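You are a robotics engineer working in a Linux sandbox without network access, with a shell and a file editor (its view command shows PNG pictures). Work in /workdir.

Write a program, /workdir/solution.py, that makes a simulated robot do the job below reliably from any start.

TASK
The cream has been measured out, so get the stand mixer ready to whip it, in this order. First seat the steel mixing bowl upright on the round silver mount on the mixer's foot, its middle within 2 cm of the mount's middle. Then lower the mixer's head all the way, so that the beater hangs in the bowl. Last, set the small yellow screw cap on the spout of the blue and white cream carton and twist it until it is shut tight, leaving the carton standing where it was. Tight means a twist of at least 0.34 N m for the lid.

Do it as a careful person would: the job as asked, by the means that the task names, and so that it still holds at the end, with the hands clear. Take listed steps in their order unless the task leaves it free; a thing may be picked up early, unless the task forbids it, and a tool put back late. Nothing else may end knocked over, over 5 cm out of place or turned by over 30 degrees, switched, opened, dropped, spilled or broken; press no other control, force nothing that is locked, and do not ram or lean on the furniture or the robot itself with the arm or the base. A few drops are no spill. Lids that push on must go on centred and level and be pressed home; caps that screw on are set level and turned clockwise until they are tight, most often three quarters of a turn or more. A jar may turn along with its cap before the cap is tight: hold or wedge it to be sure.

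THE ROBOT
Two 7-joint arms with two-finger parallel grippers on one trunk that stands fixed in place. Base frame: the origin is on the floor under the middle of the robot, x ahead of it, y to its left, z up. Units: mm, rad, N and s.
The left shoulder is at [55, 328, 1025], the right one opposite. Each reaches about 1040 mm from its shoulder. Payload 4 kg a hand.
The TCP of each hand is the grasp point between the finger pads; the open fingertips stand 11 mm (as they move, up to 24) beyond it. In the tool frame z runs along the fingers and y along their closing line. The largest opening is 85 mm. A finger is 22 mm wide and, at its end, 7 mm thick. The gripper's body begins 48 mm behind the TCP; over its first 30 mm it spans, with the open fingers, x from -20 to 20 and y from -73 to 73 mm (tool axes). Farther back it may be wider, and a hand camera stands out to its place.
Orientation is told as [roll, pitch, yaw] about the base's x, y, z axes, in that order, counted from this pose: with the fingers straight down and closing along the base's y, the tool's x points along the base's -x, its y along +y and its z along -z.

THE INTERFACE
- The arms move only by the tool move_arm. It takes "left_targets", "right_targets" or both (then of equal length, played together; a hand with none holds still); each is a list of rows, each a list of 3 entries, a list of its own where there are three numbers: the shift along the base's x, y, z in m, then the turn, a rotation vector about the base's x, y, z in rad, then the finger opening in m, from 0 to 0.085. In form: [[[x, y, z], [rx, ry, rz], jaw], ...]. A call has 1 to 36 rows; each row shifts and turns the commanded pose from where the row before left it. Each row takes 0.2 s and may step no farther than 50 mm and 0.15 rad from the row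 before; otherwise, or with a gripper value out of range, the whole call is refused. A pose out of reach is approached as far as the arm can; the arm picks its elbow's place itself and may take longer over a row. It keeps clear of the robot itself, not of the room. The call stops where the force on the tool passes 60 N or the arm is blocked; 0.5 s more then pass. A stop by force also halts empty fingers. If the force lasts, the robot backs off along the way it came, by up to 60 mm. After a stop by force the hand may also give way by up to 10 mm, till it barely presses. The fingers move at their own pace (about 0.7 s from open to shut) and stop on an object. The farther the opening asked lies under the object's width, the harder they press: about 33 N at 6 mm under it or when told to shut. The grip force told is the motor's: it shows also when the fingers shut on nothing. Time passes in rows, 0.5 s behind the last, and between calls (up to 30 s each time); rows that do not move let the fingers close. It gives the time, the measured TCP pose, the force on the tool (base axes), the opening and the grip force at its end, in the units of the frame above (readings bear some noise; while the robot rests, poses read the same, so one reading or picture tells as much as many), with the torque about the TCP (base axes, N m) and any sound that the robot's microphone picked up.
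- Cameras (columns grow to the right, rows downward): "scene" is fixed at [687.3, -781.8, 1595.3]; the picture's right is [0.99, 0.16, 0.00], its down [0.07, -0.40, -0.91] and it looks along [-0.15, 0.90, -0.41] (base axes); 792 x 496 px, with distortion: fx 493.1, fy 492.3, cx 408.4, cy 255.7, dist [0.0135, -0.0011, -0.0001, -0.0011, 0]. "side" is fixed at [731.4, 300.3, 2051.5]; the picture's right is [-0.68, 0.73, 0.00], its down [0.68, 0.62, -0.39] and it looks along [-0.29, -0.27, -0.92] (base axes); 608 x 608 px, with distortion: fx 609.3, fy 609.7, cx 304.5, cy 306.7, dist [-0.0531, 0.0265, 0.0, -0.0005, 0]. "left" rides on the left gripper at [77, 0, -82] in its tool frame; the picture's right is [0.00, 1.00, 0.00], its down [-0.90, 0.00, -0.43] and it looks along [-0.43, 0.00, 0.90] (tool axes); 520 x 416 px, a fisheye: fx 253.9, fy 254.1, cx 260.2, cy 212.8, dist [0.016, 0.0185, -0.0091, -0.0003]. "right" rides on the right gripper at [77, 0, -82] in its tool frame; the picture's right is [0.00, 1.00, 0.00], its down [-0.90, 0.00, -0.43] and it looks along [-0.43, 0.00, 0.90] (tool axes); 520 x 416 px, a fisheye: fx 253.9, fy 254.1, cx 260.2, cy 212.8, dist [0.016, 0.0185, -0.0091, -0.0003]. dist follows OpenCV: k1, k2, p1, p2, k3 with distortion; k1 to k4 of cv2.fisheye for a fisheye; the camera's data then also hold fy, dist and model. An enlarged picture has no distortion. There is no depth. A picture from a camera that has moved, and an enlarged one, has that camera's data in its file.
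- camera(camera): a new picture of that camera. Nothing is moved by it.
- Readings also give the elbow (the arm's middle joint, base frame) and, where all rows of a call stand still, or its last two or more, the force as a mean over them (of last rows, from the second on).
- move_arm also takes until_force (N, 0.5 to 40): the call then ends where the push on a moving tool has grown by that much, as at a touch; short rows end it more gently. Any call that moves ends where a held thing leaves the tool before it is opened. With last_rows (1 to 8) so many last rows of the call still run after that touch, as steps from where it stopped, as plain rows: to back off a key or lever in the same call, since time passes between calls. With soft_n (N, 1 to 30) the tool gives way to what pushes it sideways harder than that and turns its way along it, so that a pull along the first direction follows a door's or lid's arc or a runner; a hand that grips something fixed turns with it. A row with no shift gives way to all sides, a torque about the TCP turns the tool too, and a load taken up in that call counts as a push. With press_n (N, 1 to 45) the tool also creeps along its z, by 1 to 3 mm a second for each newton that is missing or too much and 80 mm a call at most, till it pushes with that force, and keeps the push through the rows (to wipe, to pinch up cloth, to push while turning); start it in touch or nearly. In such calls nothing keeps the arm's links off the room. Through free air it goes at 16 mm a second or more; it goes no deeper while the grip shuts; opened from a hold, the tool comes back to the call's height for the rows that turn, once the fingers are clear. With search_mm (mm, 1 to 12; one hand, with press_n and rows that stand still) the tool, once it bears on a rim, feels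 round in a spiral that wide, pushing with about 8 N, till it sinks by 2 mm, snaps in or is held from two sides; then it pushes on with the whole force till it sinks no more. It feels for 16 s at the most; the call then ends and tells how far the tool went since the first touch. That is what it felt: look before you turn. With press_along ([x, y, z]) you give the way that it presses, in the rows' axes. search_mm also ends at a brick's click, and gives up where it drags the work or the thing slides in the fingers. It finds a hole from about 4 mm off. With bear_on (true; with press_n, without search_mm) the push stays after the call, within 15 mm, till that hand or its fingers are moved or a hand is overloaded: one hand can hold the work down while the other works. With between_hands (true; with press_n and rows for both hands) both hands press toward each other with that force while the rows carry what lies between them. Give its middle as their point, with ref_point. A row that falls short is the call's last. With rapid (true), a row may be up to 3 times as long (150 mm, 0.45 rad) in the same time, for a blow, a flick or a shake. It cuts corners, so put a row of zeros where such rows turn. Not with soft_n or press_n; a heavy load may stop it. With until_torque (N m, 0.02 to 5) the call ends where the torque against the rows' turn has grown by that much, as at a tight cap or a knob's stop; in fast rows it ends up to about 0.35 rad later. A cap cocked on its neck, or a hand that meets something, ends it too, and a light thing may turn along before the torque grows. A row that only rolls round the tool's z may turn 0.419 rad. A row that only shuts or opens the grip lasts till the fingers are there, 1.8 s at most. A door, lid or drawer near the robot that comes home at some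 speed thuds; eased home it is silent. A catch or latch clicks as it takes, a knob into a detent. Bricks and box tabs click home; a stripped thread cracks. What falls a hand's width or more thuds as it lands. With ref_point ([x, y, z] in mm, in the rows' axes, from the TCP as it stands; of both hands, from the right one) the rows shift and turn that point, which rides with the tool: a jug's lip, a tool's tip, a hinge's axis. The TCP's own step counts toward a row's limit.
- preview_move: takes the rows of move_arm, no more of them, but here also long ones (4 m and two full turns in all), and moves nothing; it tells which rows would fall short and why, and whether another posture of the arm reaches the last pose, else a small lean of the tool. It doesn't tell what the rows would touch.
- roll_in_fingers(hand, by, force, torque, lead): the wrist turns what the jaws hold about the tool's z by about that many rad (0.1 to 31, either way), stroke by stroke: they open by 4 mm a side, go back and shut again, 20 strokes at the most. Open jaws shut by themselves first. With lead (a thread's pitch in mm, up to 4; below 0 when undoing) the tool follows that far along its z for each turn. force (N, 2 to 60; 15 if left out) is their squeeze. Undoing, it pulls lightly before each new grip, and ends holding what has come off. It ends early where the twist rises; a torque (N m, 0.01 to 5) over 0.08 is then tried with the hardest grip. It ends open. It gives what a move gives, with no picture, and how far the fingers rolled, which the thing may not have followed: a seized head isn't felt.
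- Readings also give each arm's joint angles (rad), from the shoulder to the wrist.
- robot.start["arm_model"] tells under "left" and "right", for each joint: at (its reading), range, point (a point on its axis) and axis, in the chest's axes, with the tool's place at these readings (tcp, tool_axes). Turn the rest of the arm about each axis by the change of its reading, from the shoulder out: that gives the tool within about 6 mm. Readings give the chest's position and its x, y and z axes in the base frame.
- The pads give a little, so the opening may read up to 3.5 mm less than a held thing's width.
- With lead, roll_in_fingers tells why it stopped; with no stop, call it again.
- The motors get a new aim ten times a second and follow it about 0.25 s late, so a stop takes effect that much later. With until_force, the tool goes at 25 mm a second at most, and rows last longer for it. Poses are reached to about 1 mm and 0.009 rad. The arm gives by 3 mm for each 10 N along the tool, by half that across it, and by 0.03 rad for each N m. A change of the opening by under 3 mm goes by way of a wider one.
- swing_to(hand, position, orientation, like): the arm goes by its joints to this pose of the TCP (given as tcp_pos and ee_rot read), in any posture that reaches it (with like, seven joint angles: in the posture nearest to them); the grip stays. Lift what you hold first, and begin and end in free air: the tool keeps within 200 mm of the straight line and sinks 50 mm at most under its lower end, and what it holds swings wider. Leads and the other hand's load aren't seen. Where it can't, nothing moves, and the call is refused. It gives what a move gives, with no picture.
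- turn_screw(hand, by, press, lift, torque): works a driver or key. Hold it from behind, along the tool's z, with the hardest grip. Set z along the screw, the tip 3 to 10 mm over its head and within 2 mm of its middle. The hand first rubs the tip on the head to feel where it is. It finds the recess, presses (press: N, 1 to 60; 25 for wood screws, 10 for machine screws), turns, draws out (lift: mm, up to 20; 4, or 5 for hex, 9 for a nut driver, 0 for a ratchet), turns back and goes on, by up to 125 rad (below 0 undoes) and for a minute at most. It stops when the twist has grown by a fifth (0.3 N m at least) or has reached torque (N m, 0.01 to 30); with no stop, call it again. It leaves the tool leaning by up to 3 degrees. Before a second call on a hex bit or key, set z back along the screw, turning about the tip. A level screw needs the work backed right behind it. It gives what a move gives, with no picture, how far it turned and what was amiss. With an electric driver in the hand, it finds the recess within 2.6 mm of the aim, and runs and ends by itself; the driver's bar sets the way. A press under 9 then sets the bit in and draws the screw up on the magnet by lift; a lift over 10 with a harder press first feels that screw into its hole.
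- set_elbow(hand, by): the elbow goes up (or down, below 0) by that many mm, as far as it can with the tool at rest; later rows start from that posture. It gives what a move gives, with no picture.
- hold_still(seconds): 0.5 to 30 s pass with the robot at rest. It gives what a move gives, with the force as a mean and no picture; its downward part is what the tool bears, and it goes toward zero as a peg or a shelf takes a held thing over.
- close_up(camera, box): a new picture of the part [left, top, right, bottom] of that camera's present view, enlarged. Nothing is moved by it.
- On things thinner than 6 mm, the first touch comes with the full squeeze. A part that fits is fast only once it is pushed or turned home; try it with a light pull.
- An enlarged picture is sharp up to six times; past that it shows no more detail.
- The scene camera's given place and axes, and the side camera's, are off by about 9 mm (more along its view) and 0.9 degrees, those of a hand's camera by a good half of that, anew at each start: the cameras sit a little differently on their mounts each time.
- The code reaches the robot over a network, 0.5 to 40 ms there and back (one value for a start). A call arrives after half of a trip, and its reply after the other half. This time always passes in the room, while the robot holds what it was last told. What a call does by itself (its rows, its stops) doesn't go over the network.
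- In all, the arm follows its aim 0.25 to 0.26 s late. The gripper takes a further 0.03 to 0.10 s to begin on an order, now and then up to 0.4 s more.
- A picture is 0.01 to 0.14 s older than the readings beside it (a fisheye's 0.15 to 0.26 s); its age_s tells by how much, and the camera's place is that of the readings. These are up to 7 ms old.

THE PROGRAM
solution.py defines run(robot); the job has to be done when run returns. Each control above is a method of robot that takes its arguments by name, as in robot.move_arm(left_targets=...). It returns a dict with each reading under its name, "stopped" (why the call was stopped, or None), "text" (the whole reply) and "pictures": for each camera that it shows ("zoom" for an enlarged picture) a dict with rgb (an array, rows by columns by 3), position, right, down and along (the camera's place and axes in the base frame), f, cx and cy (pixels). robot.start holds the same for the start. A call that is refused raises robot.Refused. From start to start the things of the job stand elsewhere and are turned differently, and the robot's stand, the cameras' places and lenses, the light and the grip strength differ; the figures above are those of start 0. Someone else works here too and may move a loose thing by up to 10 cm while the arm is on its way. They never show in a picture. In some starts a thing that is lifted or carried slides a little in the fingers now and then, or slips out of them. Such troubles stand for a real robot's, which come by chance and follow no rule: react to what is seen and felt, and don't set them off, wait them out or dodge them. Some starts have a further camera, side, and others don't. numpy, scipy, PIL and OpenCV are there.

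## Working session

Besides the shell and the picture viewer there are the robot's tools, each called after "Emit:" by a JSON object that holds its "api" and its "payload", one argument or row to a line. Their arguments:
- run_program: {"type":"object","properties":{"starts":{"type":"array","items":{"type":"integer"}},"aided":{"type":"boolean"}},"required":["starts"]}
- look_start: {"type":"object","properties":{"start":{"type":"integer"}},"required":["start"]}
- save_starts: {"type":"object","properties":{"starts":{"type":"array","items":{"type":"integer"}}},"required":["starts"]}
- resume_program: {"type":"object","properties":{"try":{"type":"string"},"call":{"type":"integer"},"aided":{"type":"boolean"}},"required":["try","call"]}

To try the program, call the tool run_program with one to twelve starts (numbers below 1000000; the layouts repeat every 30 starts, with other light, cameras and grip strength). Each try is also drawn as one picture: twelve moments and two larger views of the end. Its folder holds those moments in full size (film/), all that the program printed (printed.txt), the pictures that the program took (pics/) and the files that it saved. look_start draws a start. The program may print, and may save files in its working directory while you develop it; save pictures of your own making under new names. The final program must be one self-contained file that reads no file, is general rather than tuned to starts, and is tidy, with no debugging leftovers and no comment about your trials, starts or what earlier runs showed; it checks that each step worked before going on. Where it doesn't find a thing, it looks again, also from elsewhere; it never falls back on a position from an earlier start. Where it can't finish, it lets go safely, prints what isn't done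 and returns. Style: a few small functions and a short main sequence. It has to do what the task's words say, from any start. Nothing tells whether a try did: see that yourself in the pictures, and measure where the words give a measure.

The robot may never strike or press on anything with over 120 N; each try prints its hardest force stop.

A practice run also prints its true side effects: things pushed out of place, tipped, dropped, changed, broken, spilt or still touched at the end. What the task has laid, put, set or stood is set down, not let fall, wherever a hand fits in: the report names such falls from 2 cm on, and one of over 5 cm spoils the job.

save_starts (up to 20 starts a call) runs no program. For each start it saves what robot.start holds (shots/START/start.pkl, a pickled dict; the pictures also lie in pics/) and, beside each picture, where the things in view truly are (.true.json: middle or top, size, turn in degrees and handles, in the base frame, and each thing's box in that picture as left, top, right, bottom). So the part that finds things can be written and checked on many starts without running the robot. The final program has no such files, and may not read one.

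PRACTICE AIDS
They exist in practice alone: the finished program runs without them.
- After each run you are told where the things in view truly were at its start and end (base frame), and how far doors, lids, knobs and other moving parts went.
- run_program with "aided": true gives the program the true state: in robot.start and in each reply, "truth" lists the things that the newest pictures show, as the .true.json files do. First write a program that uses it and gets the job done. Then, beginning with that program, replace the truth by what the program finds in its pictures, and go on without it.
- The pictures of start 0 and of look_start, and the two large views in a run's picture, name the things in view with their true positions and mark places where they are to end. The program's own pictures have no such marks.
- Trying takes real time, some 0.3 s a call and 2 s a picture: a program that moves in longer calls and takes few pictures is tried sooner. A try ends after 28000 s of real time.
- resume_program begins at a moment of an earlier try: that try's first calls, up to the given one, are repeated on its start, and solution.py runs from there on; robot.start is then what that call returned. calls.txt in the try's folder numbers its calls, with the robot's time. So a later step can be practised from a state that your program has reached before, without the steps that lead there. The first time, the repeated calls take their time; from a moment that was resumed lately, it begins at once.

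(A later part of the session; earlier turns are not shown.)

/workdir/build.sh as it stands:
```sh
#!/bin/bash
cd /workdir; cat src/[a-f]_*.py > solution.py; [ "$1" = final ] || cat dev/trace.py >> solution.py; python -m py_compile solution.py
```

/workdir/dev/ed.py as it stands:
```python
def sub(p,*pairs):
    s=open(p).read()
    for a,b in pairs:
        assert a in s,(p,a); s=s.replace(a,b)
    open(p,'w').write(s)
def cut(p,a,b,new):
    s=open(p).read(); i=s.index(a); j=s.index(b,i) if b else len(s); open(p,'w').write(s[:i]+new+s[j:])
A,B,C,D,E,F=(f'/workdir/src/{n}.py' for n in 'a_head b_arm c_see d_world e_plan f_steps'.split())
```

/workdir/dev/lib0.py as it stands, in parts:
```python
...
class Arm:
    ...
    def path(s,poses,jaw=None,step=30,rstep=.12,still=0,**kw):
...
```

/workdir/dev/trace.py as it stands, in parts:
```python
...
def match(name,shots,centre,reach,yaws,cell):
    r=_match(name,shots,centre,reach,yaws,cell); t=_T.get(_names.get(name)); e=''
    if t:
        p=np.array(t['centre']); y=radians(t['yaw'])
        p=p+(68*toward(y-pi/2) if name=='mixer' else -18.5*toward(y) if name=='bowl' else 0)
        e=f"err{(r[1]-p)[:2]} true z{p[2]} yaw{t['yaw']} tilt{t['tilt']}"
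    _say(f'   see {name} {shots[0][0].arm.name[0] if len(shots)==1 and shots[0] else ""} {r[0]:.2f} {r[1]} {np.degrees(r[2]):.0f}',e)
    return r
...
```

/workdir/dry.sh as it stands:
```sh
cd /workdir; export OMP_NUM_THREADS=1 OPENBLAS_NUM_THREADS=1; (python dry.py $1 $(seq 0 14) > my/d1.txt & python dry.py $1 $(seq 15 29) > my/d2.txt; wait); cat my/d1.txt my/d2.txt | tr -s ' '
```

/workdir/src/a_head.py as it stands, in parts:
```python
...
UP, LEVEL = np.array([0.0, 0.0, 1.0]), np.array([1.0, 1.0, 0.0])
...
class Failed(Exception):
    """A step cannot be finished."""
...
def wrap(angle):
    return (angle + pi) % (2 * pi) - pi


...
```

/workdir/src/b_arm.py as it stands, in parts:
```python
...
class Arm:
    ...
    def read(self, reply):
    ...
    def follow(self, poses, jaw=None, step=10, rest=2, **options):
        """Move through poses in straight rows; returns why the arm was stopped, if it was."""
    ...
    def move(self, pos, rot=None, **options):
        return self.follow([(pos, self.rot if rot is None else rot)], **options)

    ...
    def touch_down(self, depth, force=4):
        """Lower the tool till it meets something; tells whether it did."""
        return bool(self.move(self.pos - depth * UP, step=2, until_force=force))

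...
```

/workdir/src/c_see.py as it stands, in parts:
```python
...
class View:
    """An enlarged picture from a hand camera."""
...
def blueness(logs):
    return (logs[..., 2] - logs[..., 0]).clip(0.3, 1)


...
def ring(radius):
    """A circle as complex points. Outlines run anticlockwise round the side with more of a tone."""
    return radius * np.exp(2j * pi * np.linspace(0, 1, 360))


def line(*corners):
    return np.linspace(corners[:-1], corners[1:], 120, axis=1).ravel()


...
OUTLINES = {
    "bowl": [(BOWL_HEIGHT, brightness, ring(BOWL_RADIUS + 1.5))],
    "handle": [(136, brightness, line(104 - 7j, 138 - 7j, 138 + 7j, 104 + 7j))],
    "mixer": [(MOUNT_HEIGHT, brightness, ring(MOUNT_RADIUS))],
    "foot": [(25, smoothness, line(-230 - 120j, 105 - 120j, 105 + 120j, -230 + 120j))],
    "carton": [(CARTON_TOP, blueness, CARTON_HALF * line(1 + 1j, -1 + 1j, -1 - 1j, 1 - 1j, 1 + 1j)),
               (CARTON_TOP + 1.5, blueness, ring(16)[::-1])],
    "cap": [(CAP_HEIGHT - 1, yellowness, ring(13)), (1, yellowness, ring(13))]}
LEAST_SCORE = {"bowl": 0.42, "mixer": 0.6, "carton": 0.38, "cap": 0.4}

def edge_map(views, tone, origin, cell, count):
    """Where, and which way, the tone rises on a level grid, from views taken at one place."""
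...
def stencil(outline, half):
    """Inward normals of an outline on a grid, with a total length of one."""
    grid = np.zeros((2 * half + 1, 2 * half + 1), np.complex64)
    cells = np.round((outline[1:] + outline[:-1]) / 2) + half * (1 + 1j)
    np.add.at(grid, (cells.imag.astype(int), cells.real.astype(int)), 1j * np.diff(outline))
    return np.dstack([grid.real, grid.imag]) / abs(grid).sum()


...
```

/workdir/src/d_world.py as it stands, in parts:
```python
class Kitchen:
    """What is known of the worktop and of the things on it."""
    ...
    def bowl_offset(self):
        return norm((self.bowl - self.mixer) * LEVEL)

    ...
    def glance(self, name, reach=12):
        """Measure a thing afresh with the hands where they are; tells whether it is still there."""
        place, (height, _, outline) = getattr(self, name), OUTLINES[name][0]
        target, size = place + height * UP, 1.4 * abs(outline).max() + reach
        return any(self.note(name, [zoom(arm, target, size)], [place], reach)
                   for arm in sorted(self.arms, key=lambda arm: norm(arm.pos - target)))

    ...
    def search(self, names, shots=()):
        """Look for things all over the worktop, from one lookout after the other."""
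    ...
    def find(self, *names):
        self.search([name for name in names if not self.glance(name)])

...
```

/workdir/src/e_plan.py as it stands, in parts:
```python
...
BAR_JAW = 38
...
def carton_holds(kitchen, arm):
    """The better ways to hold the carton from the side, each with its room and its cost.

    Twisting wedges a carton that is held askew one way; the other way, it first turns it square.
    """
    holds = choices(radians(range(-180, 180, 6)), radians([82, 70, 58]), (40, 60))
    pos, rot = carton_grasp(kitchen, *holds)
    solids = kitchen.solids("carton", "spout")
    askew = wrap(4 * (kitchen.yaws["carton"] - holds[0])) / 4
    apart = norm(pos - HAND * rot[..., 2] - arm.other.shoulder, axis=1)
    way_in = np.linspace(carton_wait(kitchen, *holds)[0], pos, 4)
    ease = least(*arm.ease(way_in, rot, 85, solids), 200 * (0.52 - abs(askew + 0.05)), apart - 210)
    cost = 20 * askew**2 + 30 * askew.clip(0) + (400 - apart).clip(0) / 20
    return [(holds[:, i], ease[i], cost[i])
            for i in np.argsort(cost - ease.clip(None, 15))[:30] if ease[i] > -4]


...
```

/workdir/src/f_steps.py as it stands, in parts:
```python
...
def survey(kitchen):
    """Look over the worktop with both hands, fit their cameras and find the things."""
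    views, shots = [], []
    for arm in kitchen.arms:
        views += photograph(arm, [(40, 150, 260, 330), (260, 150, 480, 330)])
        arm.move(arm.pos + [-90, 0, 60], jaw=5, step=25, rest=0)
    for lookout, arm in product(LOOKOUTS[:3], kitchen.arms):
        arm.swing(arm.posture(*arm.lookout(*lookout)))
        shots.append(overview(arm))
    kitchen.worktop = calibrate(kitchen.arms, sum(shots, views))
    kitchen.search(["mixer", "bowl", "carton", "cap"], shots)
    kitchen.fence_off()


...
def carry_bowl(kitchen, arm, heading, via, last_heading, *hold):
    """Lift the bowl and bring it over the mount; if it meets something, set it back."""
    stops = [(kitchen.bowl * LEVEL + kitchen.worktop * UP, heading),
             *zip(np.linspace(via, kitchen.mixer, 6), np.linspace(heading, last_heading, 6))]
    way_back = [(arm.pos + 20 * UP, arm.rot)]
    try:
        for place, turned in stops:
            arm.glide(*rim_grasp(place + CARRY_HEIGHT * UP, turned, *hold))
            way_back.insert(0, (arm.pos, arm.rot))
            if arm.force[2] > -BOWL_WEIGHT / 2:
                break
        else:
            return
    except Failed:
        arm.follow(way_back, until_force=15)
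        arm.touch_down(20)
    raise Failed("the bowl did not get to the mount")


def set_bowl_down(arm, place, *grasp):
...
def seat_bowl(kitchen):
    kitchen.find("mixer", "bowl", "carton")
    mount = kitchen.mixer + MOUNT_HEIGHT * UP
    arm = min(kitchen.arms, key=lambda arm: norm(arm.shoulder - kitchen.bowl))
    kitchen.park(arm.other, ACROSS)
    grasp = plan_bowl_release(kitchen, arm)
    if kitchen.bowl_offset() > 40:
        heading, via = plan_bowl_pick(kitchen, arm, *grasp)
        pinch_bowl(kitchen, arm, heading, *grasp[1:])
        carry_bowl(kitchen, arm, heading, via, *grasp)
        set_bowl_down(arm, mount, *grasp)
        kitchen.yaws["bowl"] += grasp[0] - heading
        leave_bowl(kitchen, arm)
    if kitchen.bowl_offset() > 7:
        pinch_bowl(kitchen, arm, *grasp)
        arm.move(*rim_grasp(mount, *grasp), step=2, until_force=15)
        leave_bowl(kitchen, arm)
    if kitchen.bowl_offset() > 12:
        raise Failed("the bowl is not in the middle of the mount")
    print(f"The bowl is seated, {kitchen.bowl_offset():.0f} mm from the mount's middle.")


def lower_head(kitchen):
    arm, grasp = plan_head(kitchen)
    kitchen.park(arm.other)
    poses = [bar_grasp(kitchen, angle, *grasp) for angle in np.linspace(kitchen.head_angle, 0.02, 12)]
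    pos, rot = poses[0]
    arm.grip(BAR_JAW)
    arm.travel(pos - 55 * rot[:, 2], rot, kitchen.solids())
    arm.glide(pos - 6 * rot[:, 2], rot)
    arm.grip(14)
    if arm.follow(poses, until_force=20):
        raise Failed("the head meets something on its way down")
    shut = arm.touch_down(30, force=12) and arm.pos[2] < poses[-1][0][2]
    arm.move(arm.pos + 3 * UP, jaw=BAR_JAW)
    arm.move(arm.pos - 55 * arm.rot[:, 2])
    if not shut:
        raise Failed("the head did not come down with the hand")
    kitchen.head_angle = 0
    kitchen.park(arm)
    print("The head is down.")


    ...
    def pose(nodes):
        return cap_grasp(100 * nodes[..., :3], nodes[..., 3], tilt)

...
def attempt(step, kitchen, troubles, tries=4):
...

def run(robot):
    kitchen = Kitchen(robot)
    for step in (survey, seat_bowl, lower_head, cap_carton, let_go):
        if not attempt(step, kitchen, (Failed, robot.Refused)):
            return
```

```bash
cd /workdir && cat > dev/off.py <<'E'
import sys,re,glob,pickle
sys.path[:0]=['/workdir','/workdir/dev']
exec(''.join(open(f).read() for f in sorted(glob.glob('/workdir/src/[a-f]_*.py'))))
class FA: pass
def load(run):
    t=open(f'/workdir/runs/{run}/trace.txt').read()
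    m=re.search(r'calibrate ([\d.]+) \[(.*?)\] \[(.*?)\]',t); arms={}
    for n,g in (('left',2),('right',3)):
        a=arms[n]=FA(); a.name=n; a.camera_error=np.array(m[g].split(),float)
    out=[]
    for n,arm,where,rgb,pos,axes,lens,ap,ar,T in pickle.load(open(f'/workdir/runs/{run}/views.pkl','rb')):
        v=View.__new__(View); v.arm,v.rgb,v.pos,v.axes,v.lens=arms[arm],rgb,pos,axes,lens; v.n,v.where,v.T,v.ap,v.ar=n,where,T,ap,ar; out.append(v)
    return float(m[1]),out
def runs(*pre): return [d.split('/')[-1] for p in pre for d in sorted(glob.glob(f'/workdir/runs/{p}_start*'))]
E
cat > my/y2.py <<'E'
exec(open('/workdir/dev/off.py').read())
cases=[]
for r in runs('020','021'):
    z,V=load(r)
    for v in V:
        t=v.T.get('double cream carton')
        if not t or 'zoom' not in v.where and 'glance' not in v.where and 'confirm' not in v.where: continue
        p=np.array([*t['centre'][:2],z]); c=v.axes.T@(p+122*UP-v.pos)
        if norm(c[:2])<25 and c[2]>0: cases.append((r,v,p,radians(t['yaw']),t['size']))
print(len(cases),set(tuple(c[4]) for c in cases))
pickle.dump([(r,v.n) for r,v,*_ in cases],open('/workdir/my/cc.pkl','wb'))
sq=line(1 + 1j, -1 + 1j, -1 - 1j, 1 - 1j, 1 + 1j)
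for half,top,cell in [(28.5,122,.4),(28.5,122,1),(27.5,122,.4),(26.5,122,.4),(29.5,122,.4),(27.5,122,1),(27,122,1)]:
    OUTLINES['carton']=[(top,blueness,half*sq),(123.5,blueness,ring(16)[::-1])]
    E=[]
    for r,v,p,y,_ in cases[::2]:
        s,q,yaw=match('carton',[[v]],p,5,y+radians(np.arange(-12,13,2)),cell)
        E.append([norm(v.pos-p)<420,abs(np.degrees(yaw-y)),norm((q-p)[:2]),s])
    E=np.array(E)
    for near in (0,1):
        e=E[E[:,0]==near]; print(half,top,cell,'near' if near else 'far ',len(e),'yaw %.1f max %.0f pos %.2f max %.1f score %.2f'%(e[:,1].mean(),e[:,1].max(),e[:,2].mean(),e[:,2].max(),e[:,3].mean()))
E
python my/y2.py
```

```text
107 {(57.0, 57.0, 133.0)}
28.5 122 0.4 far  1 yaw 0.0 max 0 pos 1.44 max 1.4 score 0.37
28.5 122 0.4 near 53 yaw 4.3 max 8 pos 1.10 max 4.9 score 0.28
28.5 122 1 far  1 yaw 0.0 max 0 pos 1.41 max 1.4 score 0.66
28.5 122 1 near 53 yaw 2.2 max 6 pos 0.92 max 3.2 score 0.51
27.5 122 0.4 far  1 yaw 2.0 max 2 pos 1.20 max 1.2 score 0.42
27.5 122 0.4 near 53 yaw 2.9 max 6 pos 0.90 max 4.8 score 0.33
26.5 122 0.4 far  1 yaw 0.0 max 0 pos 1.26 max 1.3 score 0.49
26.5 122 0.4 near 53 yaw 0.1 max 4 pos 0.71 max 2.0 score 0.38
29.5 122 0.4 far  1 yaw 10.0 max 10 pos 1.44 max 1.4 score 0.34
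29.5 122 0.4 near 53 yaw 9.5 max 12 pos 1.37 max 5.8 score 0.26
27.5 122 1 far  1 yaw 0.0 max 0 pos 1.00 max 1.0 score 0.75
27.5 122 1 near 53 yaw 0.6 max 4 pos 0.73 max 1.4 score 0.59
27 122 1 far  1 yaw 0.0 max 0 pos 1.00 max 1.0 score 0.79
27 122 1 near 53 yaw 0.4 max 4 pos 0.65 max 1.4 score 0.62
```

```bash
cd /workdir && python - <<'E'
s=open('my/y2.py').read()
s=s[:s.index('for half,top')]+'''
for half,top,rr,rh in [(26.5,122,16,123.5),(26,122,16,123.5),(25.5,122,16,123.5),(26.5,120,16,123.5),(27,118,16,123.5),(26,122,15,123.5),(26,122,17,123.5),(26.5,120,16,121),(26.5,120,16.5,122),(26.5,120,17,122)]:
    OUTLINES['carton']=[(top,blueness,half*sq),(rh,blueness,ring(rr)[::-1])]
    E=[]; turns=radians(range(-40,50,10))
    for r,v,p,y,_ in cases:
        s0,q,yaw=match('carton',[[v]],p+[3,-5,0],12,turns,2)
        s,q,yaw=match('carton',[[v]],q,5,yaw+turns/6,.4)
        d=v.pos-p-122*UP
        E.append([d[2]/norm(d)>.95,abs(np.degrees(wrap(4*(yaw-y))/4)),norm((q-p)[:2]),s,s0])
    E=np.array(E)
    for near in (0,1):
        e=E[E[:,0]==near]; print(half,top,rr,rh,'steep' if near else 'obliq',len(e),'yaw %.1f max %.0f pos %.2f max %.1f score %.2f coarse min %.2f'%(e[:,1].mean(),e[:,1].max(),e[:,2].mean(),e[:,2].max(),e[:,3].mean(),e[:,4].min()))
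'''
open('my/y3.py','w').write(s)
E
python my/y3.py
```

```text
107 {(57.0, 57.0, 133.0)}
26.5 122 16 123.5 obliq 14 yaw 1.8 max 6 pos 0.83 max 1.4 score 0.25 coarse min 0.32
26.5 122 16 123.5 steep 93 yaw 0.6 max 4 pos 0.74 max 2.2 score 0.39 coarse min 0.13
26 122 16 123.5 obliq 14 yaw 1.3 max 4 pos 1.02 max 1.5 score 0.26 coarse min 0.32
26 122 16 123.5 steep 93 yaw 0.5 max 3 pos 0.71 max 2.4 score 0.41 coarse min 0.13
25.5 122 16 123.5 obliq 14 yaw 1.4 max 3 pos 1.12 max 2.0 score 0.26 coarse min 0.31
25.5 122 16 123.5 steep 93 yaw 0.6 max 3 pos 0.72 max 2.7 score 0.39 coarse min 0.14
26.5 120 16 123.5 obliq 14 yaw 1.9 max 6 pos 0.98 max 1.8 score 0.24 coarse min 0.31
26.5 120 16 123.5 steep 93 yaw 0.5 max 3 pos 0.70 max 2.4 score 0.40 coarse min 0.13
27 118 16 123.5 obliq 14 yaw 2.8 max 8 pos 1.16 max 1.8 score 0.22 coarse min 0.31
27 118 16 123.5 steep 93 yaw 0.6 max 4 pos 0.76 max 2.4 score 0.39 coarse min 0.13
26 122 15 123.5 obliq 14 yaw 2.4 max 6 pos 2.16 max 2.8 score 0.22 coarse min 0.32
26 122 15 123.5 steep 93 yaw 0.6 max 2 pos 1.04 max 7.4 score 0.31 coarse min 0.11
26 122 17 123.5 obliq 14 yaw 1.4 max 5 pos 0.85 max 1.5 score 0.25 coarse min 0.30
26 122 17 123.5 steep 93 yaw 0.6 max 3 pos 0.70 max 3.2 score 0.40 coarse min 0.14
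26.5 120 16 121 obliq 14 yaw 1.0 max 6 pos 0.95 max 2.2 score 0.25 coarse min 0.31
26.5 120 16 121 steep 93 yaw 0.5 max 4 pos 0.77 max 2.8 score 0.39 coarse min 0.11
26.5 120 16.5 122 obliq 14 yaw 0.9 max 4 pos 0.89 max 1.8 score 0.26 coarse min 0.30
26.5 120 16.5 122 steep 93 yaw 0.5 max 3 pos 0.69 max 2.4 score 0.42 coarse min 0.13
26.5 120 17 122 obliq 14 yaw 1.0 max 3 pos 1.08 max 1.8 score 0.25 coarse min 0.30
26.5 120 17 122 steep 93 yaw 0.5 max 3 pos 0.72 max 2.4 score 0.41 coarse min 0.13
```

```bash
cd /workdir && cat > my/y4.py <<'E'
exec(open('/workdir/dev/off.py').read())
cases=[]
for r in runs('020','021'):
    z,V=load(r)
    for v in V:
        t=v.T.get('double cream carton')
        if not t or 'hold_carton' in v.where or 'set_cap' in v.where or v.n<10: continue
        p=np.array([*t['centre'][:2],z]); c=v.axes.T@(p+122*UP-v.pos); px=(v.lens@c)[:2]/c[2]; m=42*v.lens[0,0]/c[2]
        if c[2]>0 and (px>m).all() and (px<np.array(v.rgb.shape[1::-1])-m).all(): cases.append((r,v,p,radians(t['yaw'])))
print(len(cases))
sq=line(1 + 1j, -1 + 1j, -1 - 1j, 1 - 1j, 1 + 1j)
for half,top,rr,rh in [(28.5,122,16,123.5),(26,122,16.5,123.5),(26,121,16.5,122.5),(26.5,120,16.5,122)]:
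    OUTLINES['carton']=[(top,blueness,half*sq),(rh,blueness,ring(rr)[::-1])]
    E=[]; turns=radians(range(-40,50,10))
    for r,v,p,y in cases:
        s0,q,yaw=match('carton',[[v]],p+[3,-5,0],12,turns,2)
        s,q,yaw=match('carton',[[v]],q,5,yaw+turns/6,.4)
        d=v.pos-p-122*UP
        E.append([d[2]/norm(d),abs(np.degrees(wrap(4*(yaw-y))/4)),norm((q-p)[:2]),s,s0])
    E=np.array(E)
    for lo,hi in ((.4,.7),(.7,.85),(.85,1)):
        a=E[(E[:,0]>lo)&(E[:,0]<=hi)]; e=a[a[:,4]>.38]; print(half,top,rr,rh,lo,len(a),len(e),'yaw %.1f max %.0f n>10: %d pos %.2f max %.1f score %.2f coarse %.2f'%(e[:,1].mean(),e[:,1].max(),(e[:,1]>10).sum(),e[:,2].mean(),e[:,2].max(),e[:,3].mean(),e[:,4].mean()))
E
python my/y4.py
```

```text
219
28.5 122 16 123.5 0.4 63 48 yaw 1.1 max 3 n>10: 0 pos 3.81 max 6.7 score 0.21 coarse 0.53
28.5 122 16 123.5 0.7 109 107 yaw 8.6 max 45 n>10: 23 pos 3.07 max 6.6 score 0.23 coarse 0.57
28.5 122 16 123.5 0.85 47 42 yaw 6.7 max 42 n>10: 4 pos 1.86 max 4.0 score 0.28 coarse 0.68
26 122 16.5 123.5 0.4 63 58 yaw 0.6 max 2 n>10: 0 pos 1.24 max 4.0 score 0.29 coarse 0.61
26 122 16.5 123.5 0.7 109 109 yaw 4.5 max 41 n>10: 14 pos 1.12 max 3.4 score 0.35 coarse 0.69
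26 122 16.5 123.5 0.85 47 42 yaw 3.3 max 33 n>10: 4 pos 0.92 max 1.5 score 0.43 coarse 0.75
26 121 16.5 122.5 0.4 63 58 yaw 0.6 max 2 n>10: 0 pos 1.87 max 3.8 score 0.29 coarse 0.61
26 121 16.5 122.5 0.7 109 109 yaw 4.5 max 41 n>10: 14 pos 1.20 max 4.2 score 0.35 coarse 0.69
26 121 16.5 122.5 0.85 47 42 yaw 3.3 max 33 n>10: 4 pos 1.05 max 1.9 score 0.43 coarse 0.75
26.5 120 16.5 122 0.4 63 58 yaw 0.8 max 2 n>10: 0 pos 3.11 max 5.2 score 0.28 coarse 0.60
26.5 120 16.5 122 0.7 109 109 yaw 5.3 max 41 n>10: 16 pos 1.79 max 5.7 score 0.33 coarse 0.68
26.5 120 16.5 122 0.85 47 42 yaw 3.3 max 36 n>10: 4 pos 1.37 max 2.4 score 0.42 coarse 0.75
```

```bash
cd /workdir && python - <<'E'
s=open('my/y4.py').read()
s=s.replace("[(28.5,122,16,123.5),(26,122,16.5,123.5),(26,121,16.5,122.5),(26.5,120,16.5,122)]","[(26,122,16.5,123.5),(25.5,122,16.5,123.5),(25.5,122.5,16.5,123.5)]").replace("yaw+turns/6","radians(range(-45,45,3))")
s+="    print([(c[0][4:],c[1].n,round(e[1]),round(e[3],2)) for c,e in zip(cases,E) if e[1]>10 and e[4]>.38])\n"
open('my/y5.py','w').write(s)
E
time python my/y5.py
```

```text
219
26 122 16.5 123.5 0.4 63 58 yaw 0.8 max 2 n>10: 0 pos 1.24 max 4.0 score 0.29 coarse 0.61
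26 122 16.5 123.5 0.7 109 109 yaw 5.4 max 44 n>10: 16 pos 1.12 max 3.4 score 0.35 coarse 0.69
26 122 16.5 123.5 0.85 47 42 yaw 3.5 max 35 n>10: 4 pos 0.93 max 1.5 score 0.43 coarse 0.75
[('start101', 13, 29, np.float64(0.27)), ('start101', 33, 35, np.float64(0.26)), ('start101', 46, 26, np.float64(0.28)), ('start101', 125, 29, np.float64(0.26)), ('start129', 13, 35, np.float64(0.21)), ('start129', 23, 44, np.float64(0.16)), ('start129', 33, 40, np.float64(0.18)), ('start129', 46, 26, np.float64(0.29)), ('start129', 97, 23, np.float64(0.24)), ('start129', 99, 26, np.float64(0.24)), ('start129', 109, 40, np.float64(0.21)), ('start129', 125, 44, np.float64(0.16)), ('start132', 13, 27, np.float64(0.29)), ('start132', 23, 24, np.float64(0.26)), ('start132', 33, 39, np.float64(0.28)), ('start132', 44, 27, np.float64(0.32)), ('start132', 111, 27, np.float64(0.29)), ('start132', 113, 27, np.float64(0.28)), ('start132', 123, 27, np.float64(0.28)), ('start132', 139, 33, np.float64(0.26))]
25.5 122 16.5 123.5 0.4 63 58 yaw 0.7 max 2 n>10: 0 pos 1.21 max 4.2 score 0.29 coarse 0.61
25.5 122 16.5 123.5 0.7 109 109 yaw 3.6 max 44 n>10: 11 pos 1.23 max 3.5 score 0.34 coarse 0.70
25.5 122 16.5 123.5 0.85 47 42 yaw 3.0 max 29 n>10: 4 pos 0.94 max 1.5 score 0.41 coarse 0.74
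[('start101', 13, 23, np.float64(0.27)), ('start101', 33, 20, np.float64(0.26)), ('start101', 46, 23, np.float64(0.29)), ('start101', 125, 29, np.float64(0.27)), ('start129', 13, 35, np.float64(0.22)), ('start129', 33, 44, np.float64(0.18)), ('start129', 46, 23, np.float64(0.29)), ('start129', 97, 20, np.float64(0.24)), ('start129', 99, 20, np.float64(0.24)), ('start129', 109, 34, np.float64(0.21)), ('start132', 13, 33, np.float64(0.29)), ('start132', 23, 21, np.float64(0.26)), ('start132', 33, 39, np.float64(0.29)), ('start132', 44, 33, np.float64(0.33)), ('start132', 123, 24, np.float64(0.29))]
25.5 122.5 16.5 123.5 0.4 63 58 yaw 0.8 max 4 n>10: 0 pos 1.25 max 5.2 score 0.30 coarse 0.61
25.5 122.5 16.5 123.5 0.7 109 109 yaw 4.0 max 39 n>10: 14 pos 1.31 max 3.8 score 0.34 coarse 0.70
25.5 122.5 16.5 123.5 0.85 47 42 yaw 3.0 max 29 n>10: 4 pos 0.95 max 1.5 score 0.41 coarse 0.74
[('start101', 13, 23, np.float64(0.27)), ('start101', 33, 23, np.float64(0.27)), ('start101', 46, 20, np.float64(0.29)), ('start101', 125, 29, np.float64(0.27)), ('start129', 13, 35, np.float64(0.22)), ('start129', 33, 32, np.float64(0.18)), ('start129', 46, 23, np.float64(0.29)), ('start129', 97, 20, np.float64(0.25)), ('start129', 99, 20, np.float64(0.25)), ('start129', 109, 34, np.float64(0.21)), ('start132', 13, 24, np.float64(0.29)), ('start132', 23, 24, np.float64(0.26)), ('start132', 33, 39, np.float64(0.29)), ('start132', 44, 27, np.float64(0.33)), ('start132', 111, 21, np.float64(0.29)), ('start132', 113, 21, np.float64(0.29)), ('start132', 123, 24, np.float64(0.29)), ('start132', 139, 24, np.float64(0.26))]
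real	1m35.665s
user	1m34.779s
sys	0m0.427s
```

```bash
cd /workdir && python - <<'E'
s=open('my/y4.py').read()
s=s.replace("for half,top,rr,rh in [(28.5,122,16,123.5),(26,122,16.5,123.5),(26,121,16.5,122.5),(26.5,120,16.5,122)]:","for half,top,rr,rh,c0,c1 in [(26,122,16.5,123.5,.2,.6),(26.5,122,16,123.5,.2,.6),(26.5,122,16,123.5,.15,.5),(26,122,16.5,123.5,.25,.65)]:\n    blueness=lambda l:(l[...,2]-l[...,0]).clip(c0,c1)*.7/(c1-c0); print(c0,c1)")
s+="    print([(c[0][4:],c[1].n,round(e[1])) for c,e in zip(cases,E) if e[1]>10 and e[4]>.38])\n"
open('my/y5.py','w').write(s)
E
time python my/y5.py
```

```text
219
0.2 0.6
26 122 16.5 123.5 0.4 63 62 yaw 0.7 max 2 n>10: 0 pos 1.05 max 3.7 score 0.39 coarse 0.73
26 122 16.5 123.5 0.7 109 109 yaw 1.4 max 14 n>10: 4 pos 1.04 max 2.3 score 0.43 coarse 0.81
26 122 16.5 123.5 0.85 47 42 yaw 1.8 max 26 n>10: 2 pos 0.89 max 1.5 score 0.46 coarse 0.81
[('start101', 46, 18), ('start101', 125, 26), ('start129', 46, 13), ('start129', 99, 11), ('start132', 13, 14), ('start132', 123, 14)]
0.2 0.6
26.5 122 16 123.5 0.4 63 62 yaw 0.6 max 2 n>10: 0 pos 1.18 max 3.9 score 0.36 coarse 0.72
26.5 122 16 123.5 0.7 109 109 yaw 1.1 max 20 n>10: 3 pos 1.12 max 3.3 score 0.41 coarse 0.80
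26.5 122 16 123.5 0.85 47 42 yaw 1.9 max 26 n>10: 3 pos 0.97 max 1.8 score 0.45 coarse 0.83
[('start101', 13, 18), ('start101', 33, 16), ('start101', 125, 26), ('start129', 46, 13), ('start132', 33, 20), ('start132', 123, 12)]
0.15 0.5
26.5 122 16 123.5 0.4 63 63 yaw 0.7 max 2 n>10: 0 pos 1.11 max 3.1 score 0.38 coarse 0.73
26.5 122 16 123.5 0.7 109 109 yaw 0.8 max 8 n>10: 0 pos 1.03 max 2.3 score 0.42 coarse 0.81
26.5 122 16 123.5 0.85 47 42 yaw 0.9 max 16 n>10: 1 pos 0.96 max 1.8 score 0.45 coarse 0.83
[('start101', 125, 16)]
0.25 0.65
26 122 16.5 123.5 0.4 63 62 yaw 0.7 max 2 n>10: 0 pos 1.11 max 4.2 score 0.38 coarse 0.71
26 122 16.5 123.5 0.7 109 109 yaw 1.9 max 24 n>10: 9 pos 1.10 max 3.0 score 0.42 coarse 0.79
26 122 16.5 123.5 0.85 47 42 yaw 2.6 max 28 n>10: 4 pos 0.91 max 1.5 score 0.46 coarse 0.81
[('start101', 13, 26), ('start101', 33, 18), ('start101', 46, 18), ('start101', 125, 28), ('start129', 13, 13), ('start129', 33, 23), ('start129', 46, 13), ('start129', 99, 11), ('start129', 109, 13), ('start132', 13, 14), ('start132', 33, 24), ('start132', 44, 22), ('start132', 123, 14)]
real	0m50.076s
user	0m48.964s
sys	0m0.827s
```

```bash
cd /workdir && cat > my/y6.py <<'E'
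exec(open('/workdir/dev/off.py').read())
sq=line(1 + 1j, -1 + 1j, -1 - 1j, 1 - 1j, 1 + 1j); turns=radians(range(-40,50,10))
old=OUTLINES['carton']
def mk(c0,c1): 
    b=lambda l:(l[...,2]-l[...,0]).clip(c0,c1)*2
    return [(122,b,26.5*sq),(123.5,b,ring(16)[::-1])]
def smap(shots,centre,reach,cell):
    cells, scores = int(reach / cell), 0
    for height, tone, outline in OUTLINES['carton']:
        half = int(abs(outline).max() / cell) + 2
        origin = centre + height * UP - (cells + half) * cell * LEVEL
        stencils = [stencil(outline * np.exp(1j * yaw) / cell, half) for yaw in turns[::2]]
        maps = [edge_map(views, tone, origin, cell, 2 * (cells + half) + 1) for views in shots]
        scores += np.array([[cv2.matchTemplate(m, s, cv2.TM_CCORR) for s in stencils] for m in maps])
    return scores/2
for r in runs('018','020','021'):
    z,V=load(r); t=[v.T for v in V if v.n<40][-1]['double cream carton']; p=np.array([*t['centre'][:2],z]); y=radians(t['yaw'])
    S=[v for v in V if 'overview' in v.where][:18]; shots=[S[i:i+3] for i in range(0,18,3)]
    wh=[]
    for a in ('left','right'):
        L=np.concatenate([np.log(v.rgb+np.float32(20)).reshape(-1,3)[::7] for v in S if v.arm.name==a]); b=L.mean(1); k=(b>np.percentile(b,90))&(L.max(1)<5.58); wh.append(np.percentile((L[:,2]-L[:,0])[k],90) if k.any() else 9)
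    OUTLINES['carton']=mk(.15,.5)
    sc=smap(shots,np.array([500,0,z]),800,2).max((0,1)); g=np.stack(np.meshgrid(*[np.arange(-800,801,2)]*2),-1)+[500,0]; far=norm(g-p[:2],axis=-1)>150
    s0,q,yaw=match('carton',shots,p,12,turns,2); s,q,yaw=match('carton',shots,q,5,yaw+turns/6,.4)
    print(r,'white %.2f %.2f true %.2f false %.2f yaw %.0f pos %.1f'%(*wh,s0,sc[far].max(),np.degrees(wrap(4*(yaw-y))/4),norm(q-p)),flush=True)
E
time python my/y6.py
```

```text
018_start16 white 0.02 0.01 true 0.90 false 0.02 yaw -1 pos 0.0
018_start30 white -0.02 0.01 true 0.89 false 0.19 yaw -0 pos 1.8
018_start32 white -0.10 -0.05 true 0.81 false 0.22 yaw 1 pos 0.8
018_start33 white -0.04 0.02 true 0.85 false 0.19 yaw -1 pos 0.9
020_start101 white -0.02 -0.04 true 0.84 false 0.20 yaw -1 pos 1.4
020_start107 white -0.20 0.02 true 0.82 false 0.23 yaw 0 pos 1.4
020_start111 white -0.01 -0.04 true 0.87 false 0.27 yaw -1 pos 0.8
020_start115 white -0.07 0.00 true 0.85 false 0.32 yaw 0 pos 0.6
020_start116 white -0.02 0.03 true 0.87 false 0.23 yaw -0 pos 0.9
020_start118 white -0.06 -0.01 true 0.88 false 0.19 yaw 0 pos 1.2
020_start91 white 0.05 -0.07 true 0.66 false 0.32 yaw -0 pos 1.7
020_start94 white -0.01 0.02 true 0.81 false 0.24 yaw -2 pos 1.3
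020_start97 white 0.04 0.00 true 0.79 false 0.40 yaw -1 pos 0.4
020_start98 white 0.01 0.00 true 0.86 false 0.40 yaw 0 pos 0.9
021_start121 white 0.00 -0.09 true 0.65 false 0.33 yaw -0 pos 3.0
021_start123 white 0.04 0.04 true 0.81 false 0.16 yaw -1 pos 0.9
021_start125 white 0.05 0.06 true 0.91 false 0.30 yaw 0 pos 0.4
021_start126 white -0.03 -0.00 true 0.84 false 0.41 yaw -1 pos 0.4
021_start129 white 0.00 -0.05 true 0.76 false 0.23 yaw -1 pos 0.8
021_start130 white 0.03 0.00 true 0.86 false 0.07 yaw -1 pos 1.3
021_start132 white 0.02 -0.04 true 0.81 false 0.28 yaw -0 pos 0.4
021_start133 white -0.03 -0.03 true 0.87 false 0.38 yaw -0 pos 0.9
021_start134 white 0.04 -0.02 true 0.88 false 0.18 yaw -0 pos 1.3
021_start135 white 0.01 -0.05 true 0.89 false 0.12 yaw -1 pos 0.4
021_start138 white -0.11 -0.03 true 0.85 false 0.04 yaw -0 pos 0.6
021_start139 white -0.01 -0.01 true 0.86 false 0.15 yaw -0 pos 0.6
real	1m52.289s
user	1m46.580s
sys	0m5.592s
```

```bash
cd /workdir && python - <<'E'
exec(open('dev/ed.py').read())
if '.clip(0.3, 1)' in open(C).read():
    sub(C,("(logs[..., 2] - logs[..., 0]).clip(0.3, 1)","2 * (logs[..., 2] - logs[..., 0]).clip(0.15, 0.5)"),
     ("CARTON_HALF * line(","26.5 * line("),('"carton": 0.38','"carton": 0.5'))
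    sub(E,("200 * (0.52 - abs(askew + 0.05))","200 * (0.49 - abs(askew + 0.08))"))
E
grep -n "0.15, 0.5\|26.5\|askew + " src/*.py
cat > my/y7.py <<'E'
exec(open('/workdir/dev/off.py').read())
turns=radians(range(-40,50,10))
for r in runs('018','020','021'):
    z,V=load(r); o=[]
    for v in V:
        t=v.T.get('double cream carton')
        if not t or not('hold_carton' in v.where or 'set_cap' in v.where): continue
        p=np.array([*t['centre'][:2],z]); s0,q,yaw=match('carton',[[v]],p+[3,-5,0],12,turns,2); s,q,yaw=match('carton',[[v]],q,5,yaw+turns/6,.4)
        o.append('%s%.2f(%.1f,%.1f)'%(v.arm.name[0],s0,*(q-p)[:2]))
    print(r[9:],*o[2:-1][:4])
E
python my/y7.py; grep -h "see mixer" runs/021*/trace.txt | sed -E 's/\[[^e]*err/ /; s/true.*//' | paste - - ; grep -h -A3 "left the tool" runs/02*/trace.txt | cut -c1-220
```

```text
src/c_see.py:61:    return 2 * (logs[..., 2] - logs[..., 0]).clip(0.15, 0.5)
src/c_see.py:88:    "carton": [(CARTON_TOP, blueness, 26.5 * line(1 + 1j, -1 + 1j, -1 - 1j, 1 - 1j, 1 + 1j)),
src/e_plan.py:153:    ease = least(*arm.ease(way_in, rot, 85, solids), 200 * (0.49 - abs(askew + 0.08)), apart - 210)
16 l0.90(0.2,-0.2) r0.50(-0.2,-0.2) l0.90(0.2,-0.2) l0.17(0.2,1.4)
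30 r0.33(-13.0,-0.6) l0.91(-0.6,1.0) r0.49(-3.4,1.0) l0.90(-0.6,1.0)
32 l0.86(-0.2,0.2) r0.54(-3.0,1.8) l0.86(-0.2,0.2) l0.46(-0.2,-0.2)
33 r0.69(0.6,1.0) l0.48(0.6,2.2) r0.50(1.0,0.6)
101 l0.91(0.2,-1.0) l0.13(-1.4,-2.2)
107 l0.90(-0.2,0.2) l0.14(-1.8,-0.2)
111 l0.83(-0.2,0.6) l0.39(-0.2,0.6)
115 l0.91(-0.6,0.2) l0.32(-1.4,0.6) l0.89(-0.2,0.2) l0.89(-0.6,-0.2)
116 l0.90(-0.2,0.6) l0.08(-1.8,0.2)
118 l0.93(-0.6,-0.6) l0.20(0.6,0.2)
91
94 l0.88(-0.2,-1.4) l0.53(-0.6,-1.4)
97 l0.89(-0.6,-0.2) l0.49(-0.6,-0.6)
98 l0.93(0.2,1.0) l0.16(-1.0,1.4)
121 l0.89(0.2,0.2) l0.91(0.2,-0.6)
123 r0.70(0.2,-0.6) r0.73(0.6,-1.0)
125 l0.89(-0.2,-0.2) l0.90(-0.2,-0.6)
126 l0.89(0.2,0.2) l0.89(0.2,-0.2)
129 l0.86(-0.2,-0.2) l0.87(-0.6,-0.6)
130 r0.84(0.2,-0.2) r0.84(0.2,-0.2)
132 l0.86(0.6,-0.2) l0.87(0.6,-0.2)
133 l0.84(-0.2,0.2) l0.86(-0.2,-0.2)
134 l0.93(0.2,-1.0) l0.91(0.6,-0.2)
135 l0.87(0.2,-0.6) l0.87(0.6,-0.2)
138 l0.87(0.6,0.2) l0.89(1.0,0.6)
139 l0.90(0.2,0.2) l0.92(0.6,0.2)
   see mixer  0.91  [ 0.1 -0.9] 	   see mixer l 0.89  [-1.9 -0.9] 
   see mixer  0.91  [-2.  0.] 	   see mixer l 0.74  [-2.  0.] 
   see mixer  0.90  [-4.  -0.2] 	   see mixer l 0.87  [-4.  -0.2] 
   see mixer  0.89  [-4.  2.] 	   see mixer r 0.83  [-4.  0.] 
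   see mixer  0.88  [-2.  0.] 	   see mixer r 0.84  [-4.  0.] 
   see mixer  0.95  [-2.  0.] 	   see mixer r 0.88  [-2.  0.] 
   see mixer  0.89  [-2.  0.] 	   see mixer r 0.71  [-2.  0.] 
   see mixer  0.91  [-2.  2.] 	   see mixer l 0.78  [-2.  2.] 
   see mixer  0.89  [-2.  0.] 	   see mixer r 0.92  [-2. -2.] 
   see mixer  0.90  [-2.  0.] 	   see mixer r 0.85  [-4. -2.] 
   see mixer  0.93  [-2.4  0.1] 	   see mixer r 0.93  [-2.4  0.1] 
   see mixer  0.92  [-2.  0.] 	   see mixer r 0.91  [-2.  0.] 
#125 262.9 r travel/swing [ 565.5  294.6 1247.3] F[ 0.1  0.6 -0.7] T[0.08, -0.06, -0.02] o0.0 g24.1 heard: thud stopped (right hand): the held thing left the tool; the commanded pose is now the measured one
!! FAILED the right arm was stopped on its way
#126 264.0 r grip [ 565.   293.9 1250.1] F[-0.1  0.1  0.1] T[0.03, 0.01, -0.05] o0.0 g23.9
#127 266.0 r move [ 564.8  294.2 1294. ] F[-0.6  0.4  0. ] T[0.02, 0.03, -0.01] o0.0 g23.9
--
#124 251.4 r take_cap/glide/move [716.  186.9 981.4] F[0.3 0.6 0.7] T[-0.01, 0.03, 0.0] o0.2 g27.5 stopped in row 7 (right hand): the held thing left the tool; the commanded pose is now the measured one
!! FAILED something has slipped out of the right hand
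#125 254.7 r park/travel/glide [655.4 187.1 981.8] F[ 0.1 -0.2  0.8] T[-0.01, -0.01, -0.01] o0.2 g28.0
#126 257.7 r park/travel/swing [ 498.5  104.7 1410.1] F[0.3 0.7 1. ] T[0.02, 0.01, 0.04] o0.2 g27.6 [0.677, 0.213, -0.059, 0.862, -0.117, 1.108, -0.106]
```

```bash
cd /workdir && cp -r src my/src_021 && python - <<'E'
exec(open('dev/ed.py').read())
sub(F,('''    except Failed:
        arm.follow(way_back, until_force=15)
        arm.touch_down(20)
    raise''','''    except Failed:
        if arm.opening < 1:
            raise
        arm.follow(way_back, until_force=15)
        arm.touch_down(20)
    raise'''),
('kitchen.find("mixer", "bowl", "carton")','kitchen.find("bowl", "carton")'),
('''def lower_head(kitchen):
''','''def lower_head(kitchen):
    """Lead the head down by its handle bar and press it onto its stop."""
    if not kitchen.glance("bowl") or kitchen.bowl_offset() > 14:
        seat_bowl(kitchen)
'''),
('''    if arm.follow(poses, until_force=20):
        raise Failed("the head meets something on its way down")
    shut = arm.touch_down(30, force=12) and arm.pos[2] < poses[-1][0][2]
    arm.move(arm.pos + 3 * UP, jaw=BAR_JAW)
''','''    blocked = arm.follow(poses, until_force=20)
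    shut = not blocked and arm.touch_down(30, force=12) and arm.pos[2] < poses[-1][0][2]
    if not shut:
        arm.follow([pose for pose in poses[::-1] if pose[0][2] > arm.pos[2]], until_force=20)
    arm.move(arm.pos + 3 * UP, jaw=BAR_JAW)
'''),
('"the head did not come down with the hand"','"the head did not come all the way down"'))
cut(F,'def run(robot)',None,'''def run(robot):
    kitchen = Kitchen(robot)
    steps = {"finding the things": survey, "seating the bowl": seat_bowl,
             "lowering the head": lower_head, "capping the carton": cap_carton,
             "clearing the hands": let_go}
    for done, step in enumerate(steps.values()):
        if not attempt(step, kitchen, (Failed, robot.Refused)):
            print("Not done:", ", ".join(list(steps)[done:]))
            return
''')
E
./build.sh && time bash dry.sh 0 | cut -c1-210
```

```text
0 seat14 [48 46]+1 carr18 | lowe38 r0,0.6 | scre12 l-10[15 40 80]h[ 0 82]60 a-23 | | 4s
1 seat14 [90 46]+1 carr21 | lowe9 l0,0.3 | scre9 l-20[ 10 -20 70]h[108 82]60 a19 ROUTE:cap_carton:14[65. 14.] | ROUTE:park:14[14. 65.] | 6s
2 seat14 [48 46]+1 carr18 | lowe38 l-10,0.6 | scre12 l20[30 10 50]h[-18 82]60 a-26 ROUTE:take_cap:-1[152. 4.] gap4 | | 3s
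3 seat14 [48 46]+1 carr18 | lowe38 r0,0.6 | scre12 r20[40 90 70]h[-84 82]60 a-7 | | 6s
4 seat14 [48 46]+1 carr18 | lowe39 l0,0.6 | scre1 l0[25 30 60]h[ 6 82]60 a-1 ROUTE:cap_carton:3[ 4. 32.] | | 3s
5 seat14 [54 46]+1 carr19 | lowe36 r-10,0.6 | scre12 l80[ 5 80 80]h[42 82]60 a1 | | 5s
6 seat14 [48 46]+1 carr18 | lowe31 r0,0.6 | scre12 l0[10 30 70]h[-6 82]60 a-18 | | 4s
7 seat14 [48 46]+1 carr18 | lowe35 r-10,0.6 | scre-2 l0[30 30 40]h[30 82]60 a24 ROUTE:take_cap:10[356. 10.] | | 3s
8 seat14 [48 46]+1 carr21 | lowe30 l0,0.6 | scre5 l-60[10 40 80]h[ 0 82]60 a-12 ROUTE:take_cap:0[150. 0.] | | 4s
9 seat14 [48 46]+1 carr18 | lowe39 l0,0.6 | scre12 l60[10 60 70]h[24 82]60 a-8 | | 4s
10 seat14 [48 46]+1 carr18 | lowe39 l0,0.6 | scre11 r20[ 30 100 80]h[-90 82]60 a-1 | | 5s
11 seat14 [48 46]+1 carr18 | lowe33 r0,0.6 | scre-0 l-150[10 60 70]h[24 82]60 a-13 ROUTE:cap_carton:5[ 5. 31.] REACH | | 5s
12 seat14 [48 46]+1 carr18 | lowe28 l-20,0.6 | scre12 l10[20 60 60]h[30 82]60 a-3 | | 4s
13 seat14 [48 46]+1 carr18 | lowe33 l0,0.6 | scre12 l-40[ 10 -50 100]h[72 82]60 a5 | | 5s
14 seat14 [48 46]+1 carr18 | lowe38 l-10,0.6 | scre5 l40[ 5 60 80]h[24 82]60 a-2 | | 5s
15 seat14 [48 46]+1 carr18 | lowe39 l0,0.6 | scre12 l-90[ 5 -120 60]h[ 6 82]60 a0 | | 5s
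16 seat14 [30 46]-1 carr21 | lowe43 l-80,0.0 | scre12 l-60[ 10 -50 100]h[72 82]60 a-3 | | 5s
17 seat14 [42 46]-1 carr21 | lowe38 l-90,0.0 | scre12 l70[ 5 70 80]h[30 82]60 a-15 | | 5s
18 seat14 [54 46]+1 carr18 | lowe35 r-10,0.6 | scre12 l70[10 50 70]h[12 82]60 a-5 | | 6s
19 seat14 [48 46]+1 carr18 | lowe39 l0,0.6 | scre11 l40[ 5 70 80]h[30 82]60 a12 | | 5s
20 seat14 [48 46]+1 carr18 | lowe39 l0,0.6 | scre11 r20[30 80 60]h[-90 82]60 a-3 | | 5s
21 seat14 [48 46]+1 carr18 | lowe33 l10,0.6 | scre12 r20[45 80 60]h[-84 82]60 a-10 | | 4s
22 seat14 [48 46]+1 carr18 | lowe39 l0,0.6 | scre6 l40[25 30 60]h[ 0 82]60 a0 | | 3s
23 seat14 [48 46]+1 carr18 | lowe28 l-20,0.6 | scre11 l10[20 20 60]h[-12 82]60 a-19 | | 3s
24 seat14 [48 46]+1 carr18 | lowe35 r-10,0.6 | scre12 l20[30 10 40]h[ 0 82]60 a-7 ROUTE:take_cap:11[201. 11.] | | 3s
25 seat14 [48 46]+1 carr18 | lowe39 l0,0.6 | scre2 l60[20 30 60]h[ 0 82]60 a-10 | | 4s
26 seat14 [42 46]-1 carr21 | lowe24 l-90,0.0 | scre12 l-40[ 5 60 80]h[18 82]60 a-16 | | 5s
27 seat14 [48 46]+1 carr18 | lowe39 l0,0.6 | scre12 l60[ 5 90 80]h[54 82]60 a-6 | | 5s
28 seat14 [-66 46]+1 carr15 | lowe31 l-90,0.0 | scre12 l-60[ 10 -60 100]h[60 82]60 a-10 | | 5s
29 seat13 [-60 46]+1 carr18 | lowe40 l-90,0.0 | scre12 l20[ 5 80 80]h[42 82]60 a-5 | | 5s
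real	1m10.189s
user	2m11.907s
sys	0m2.528s
```

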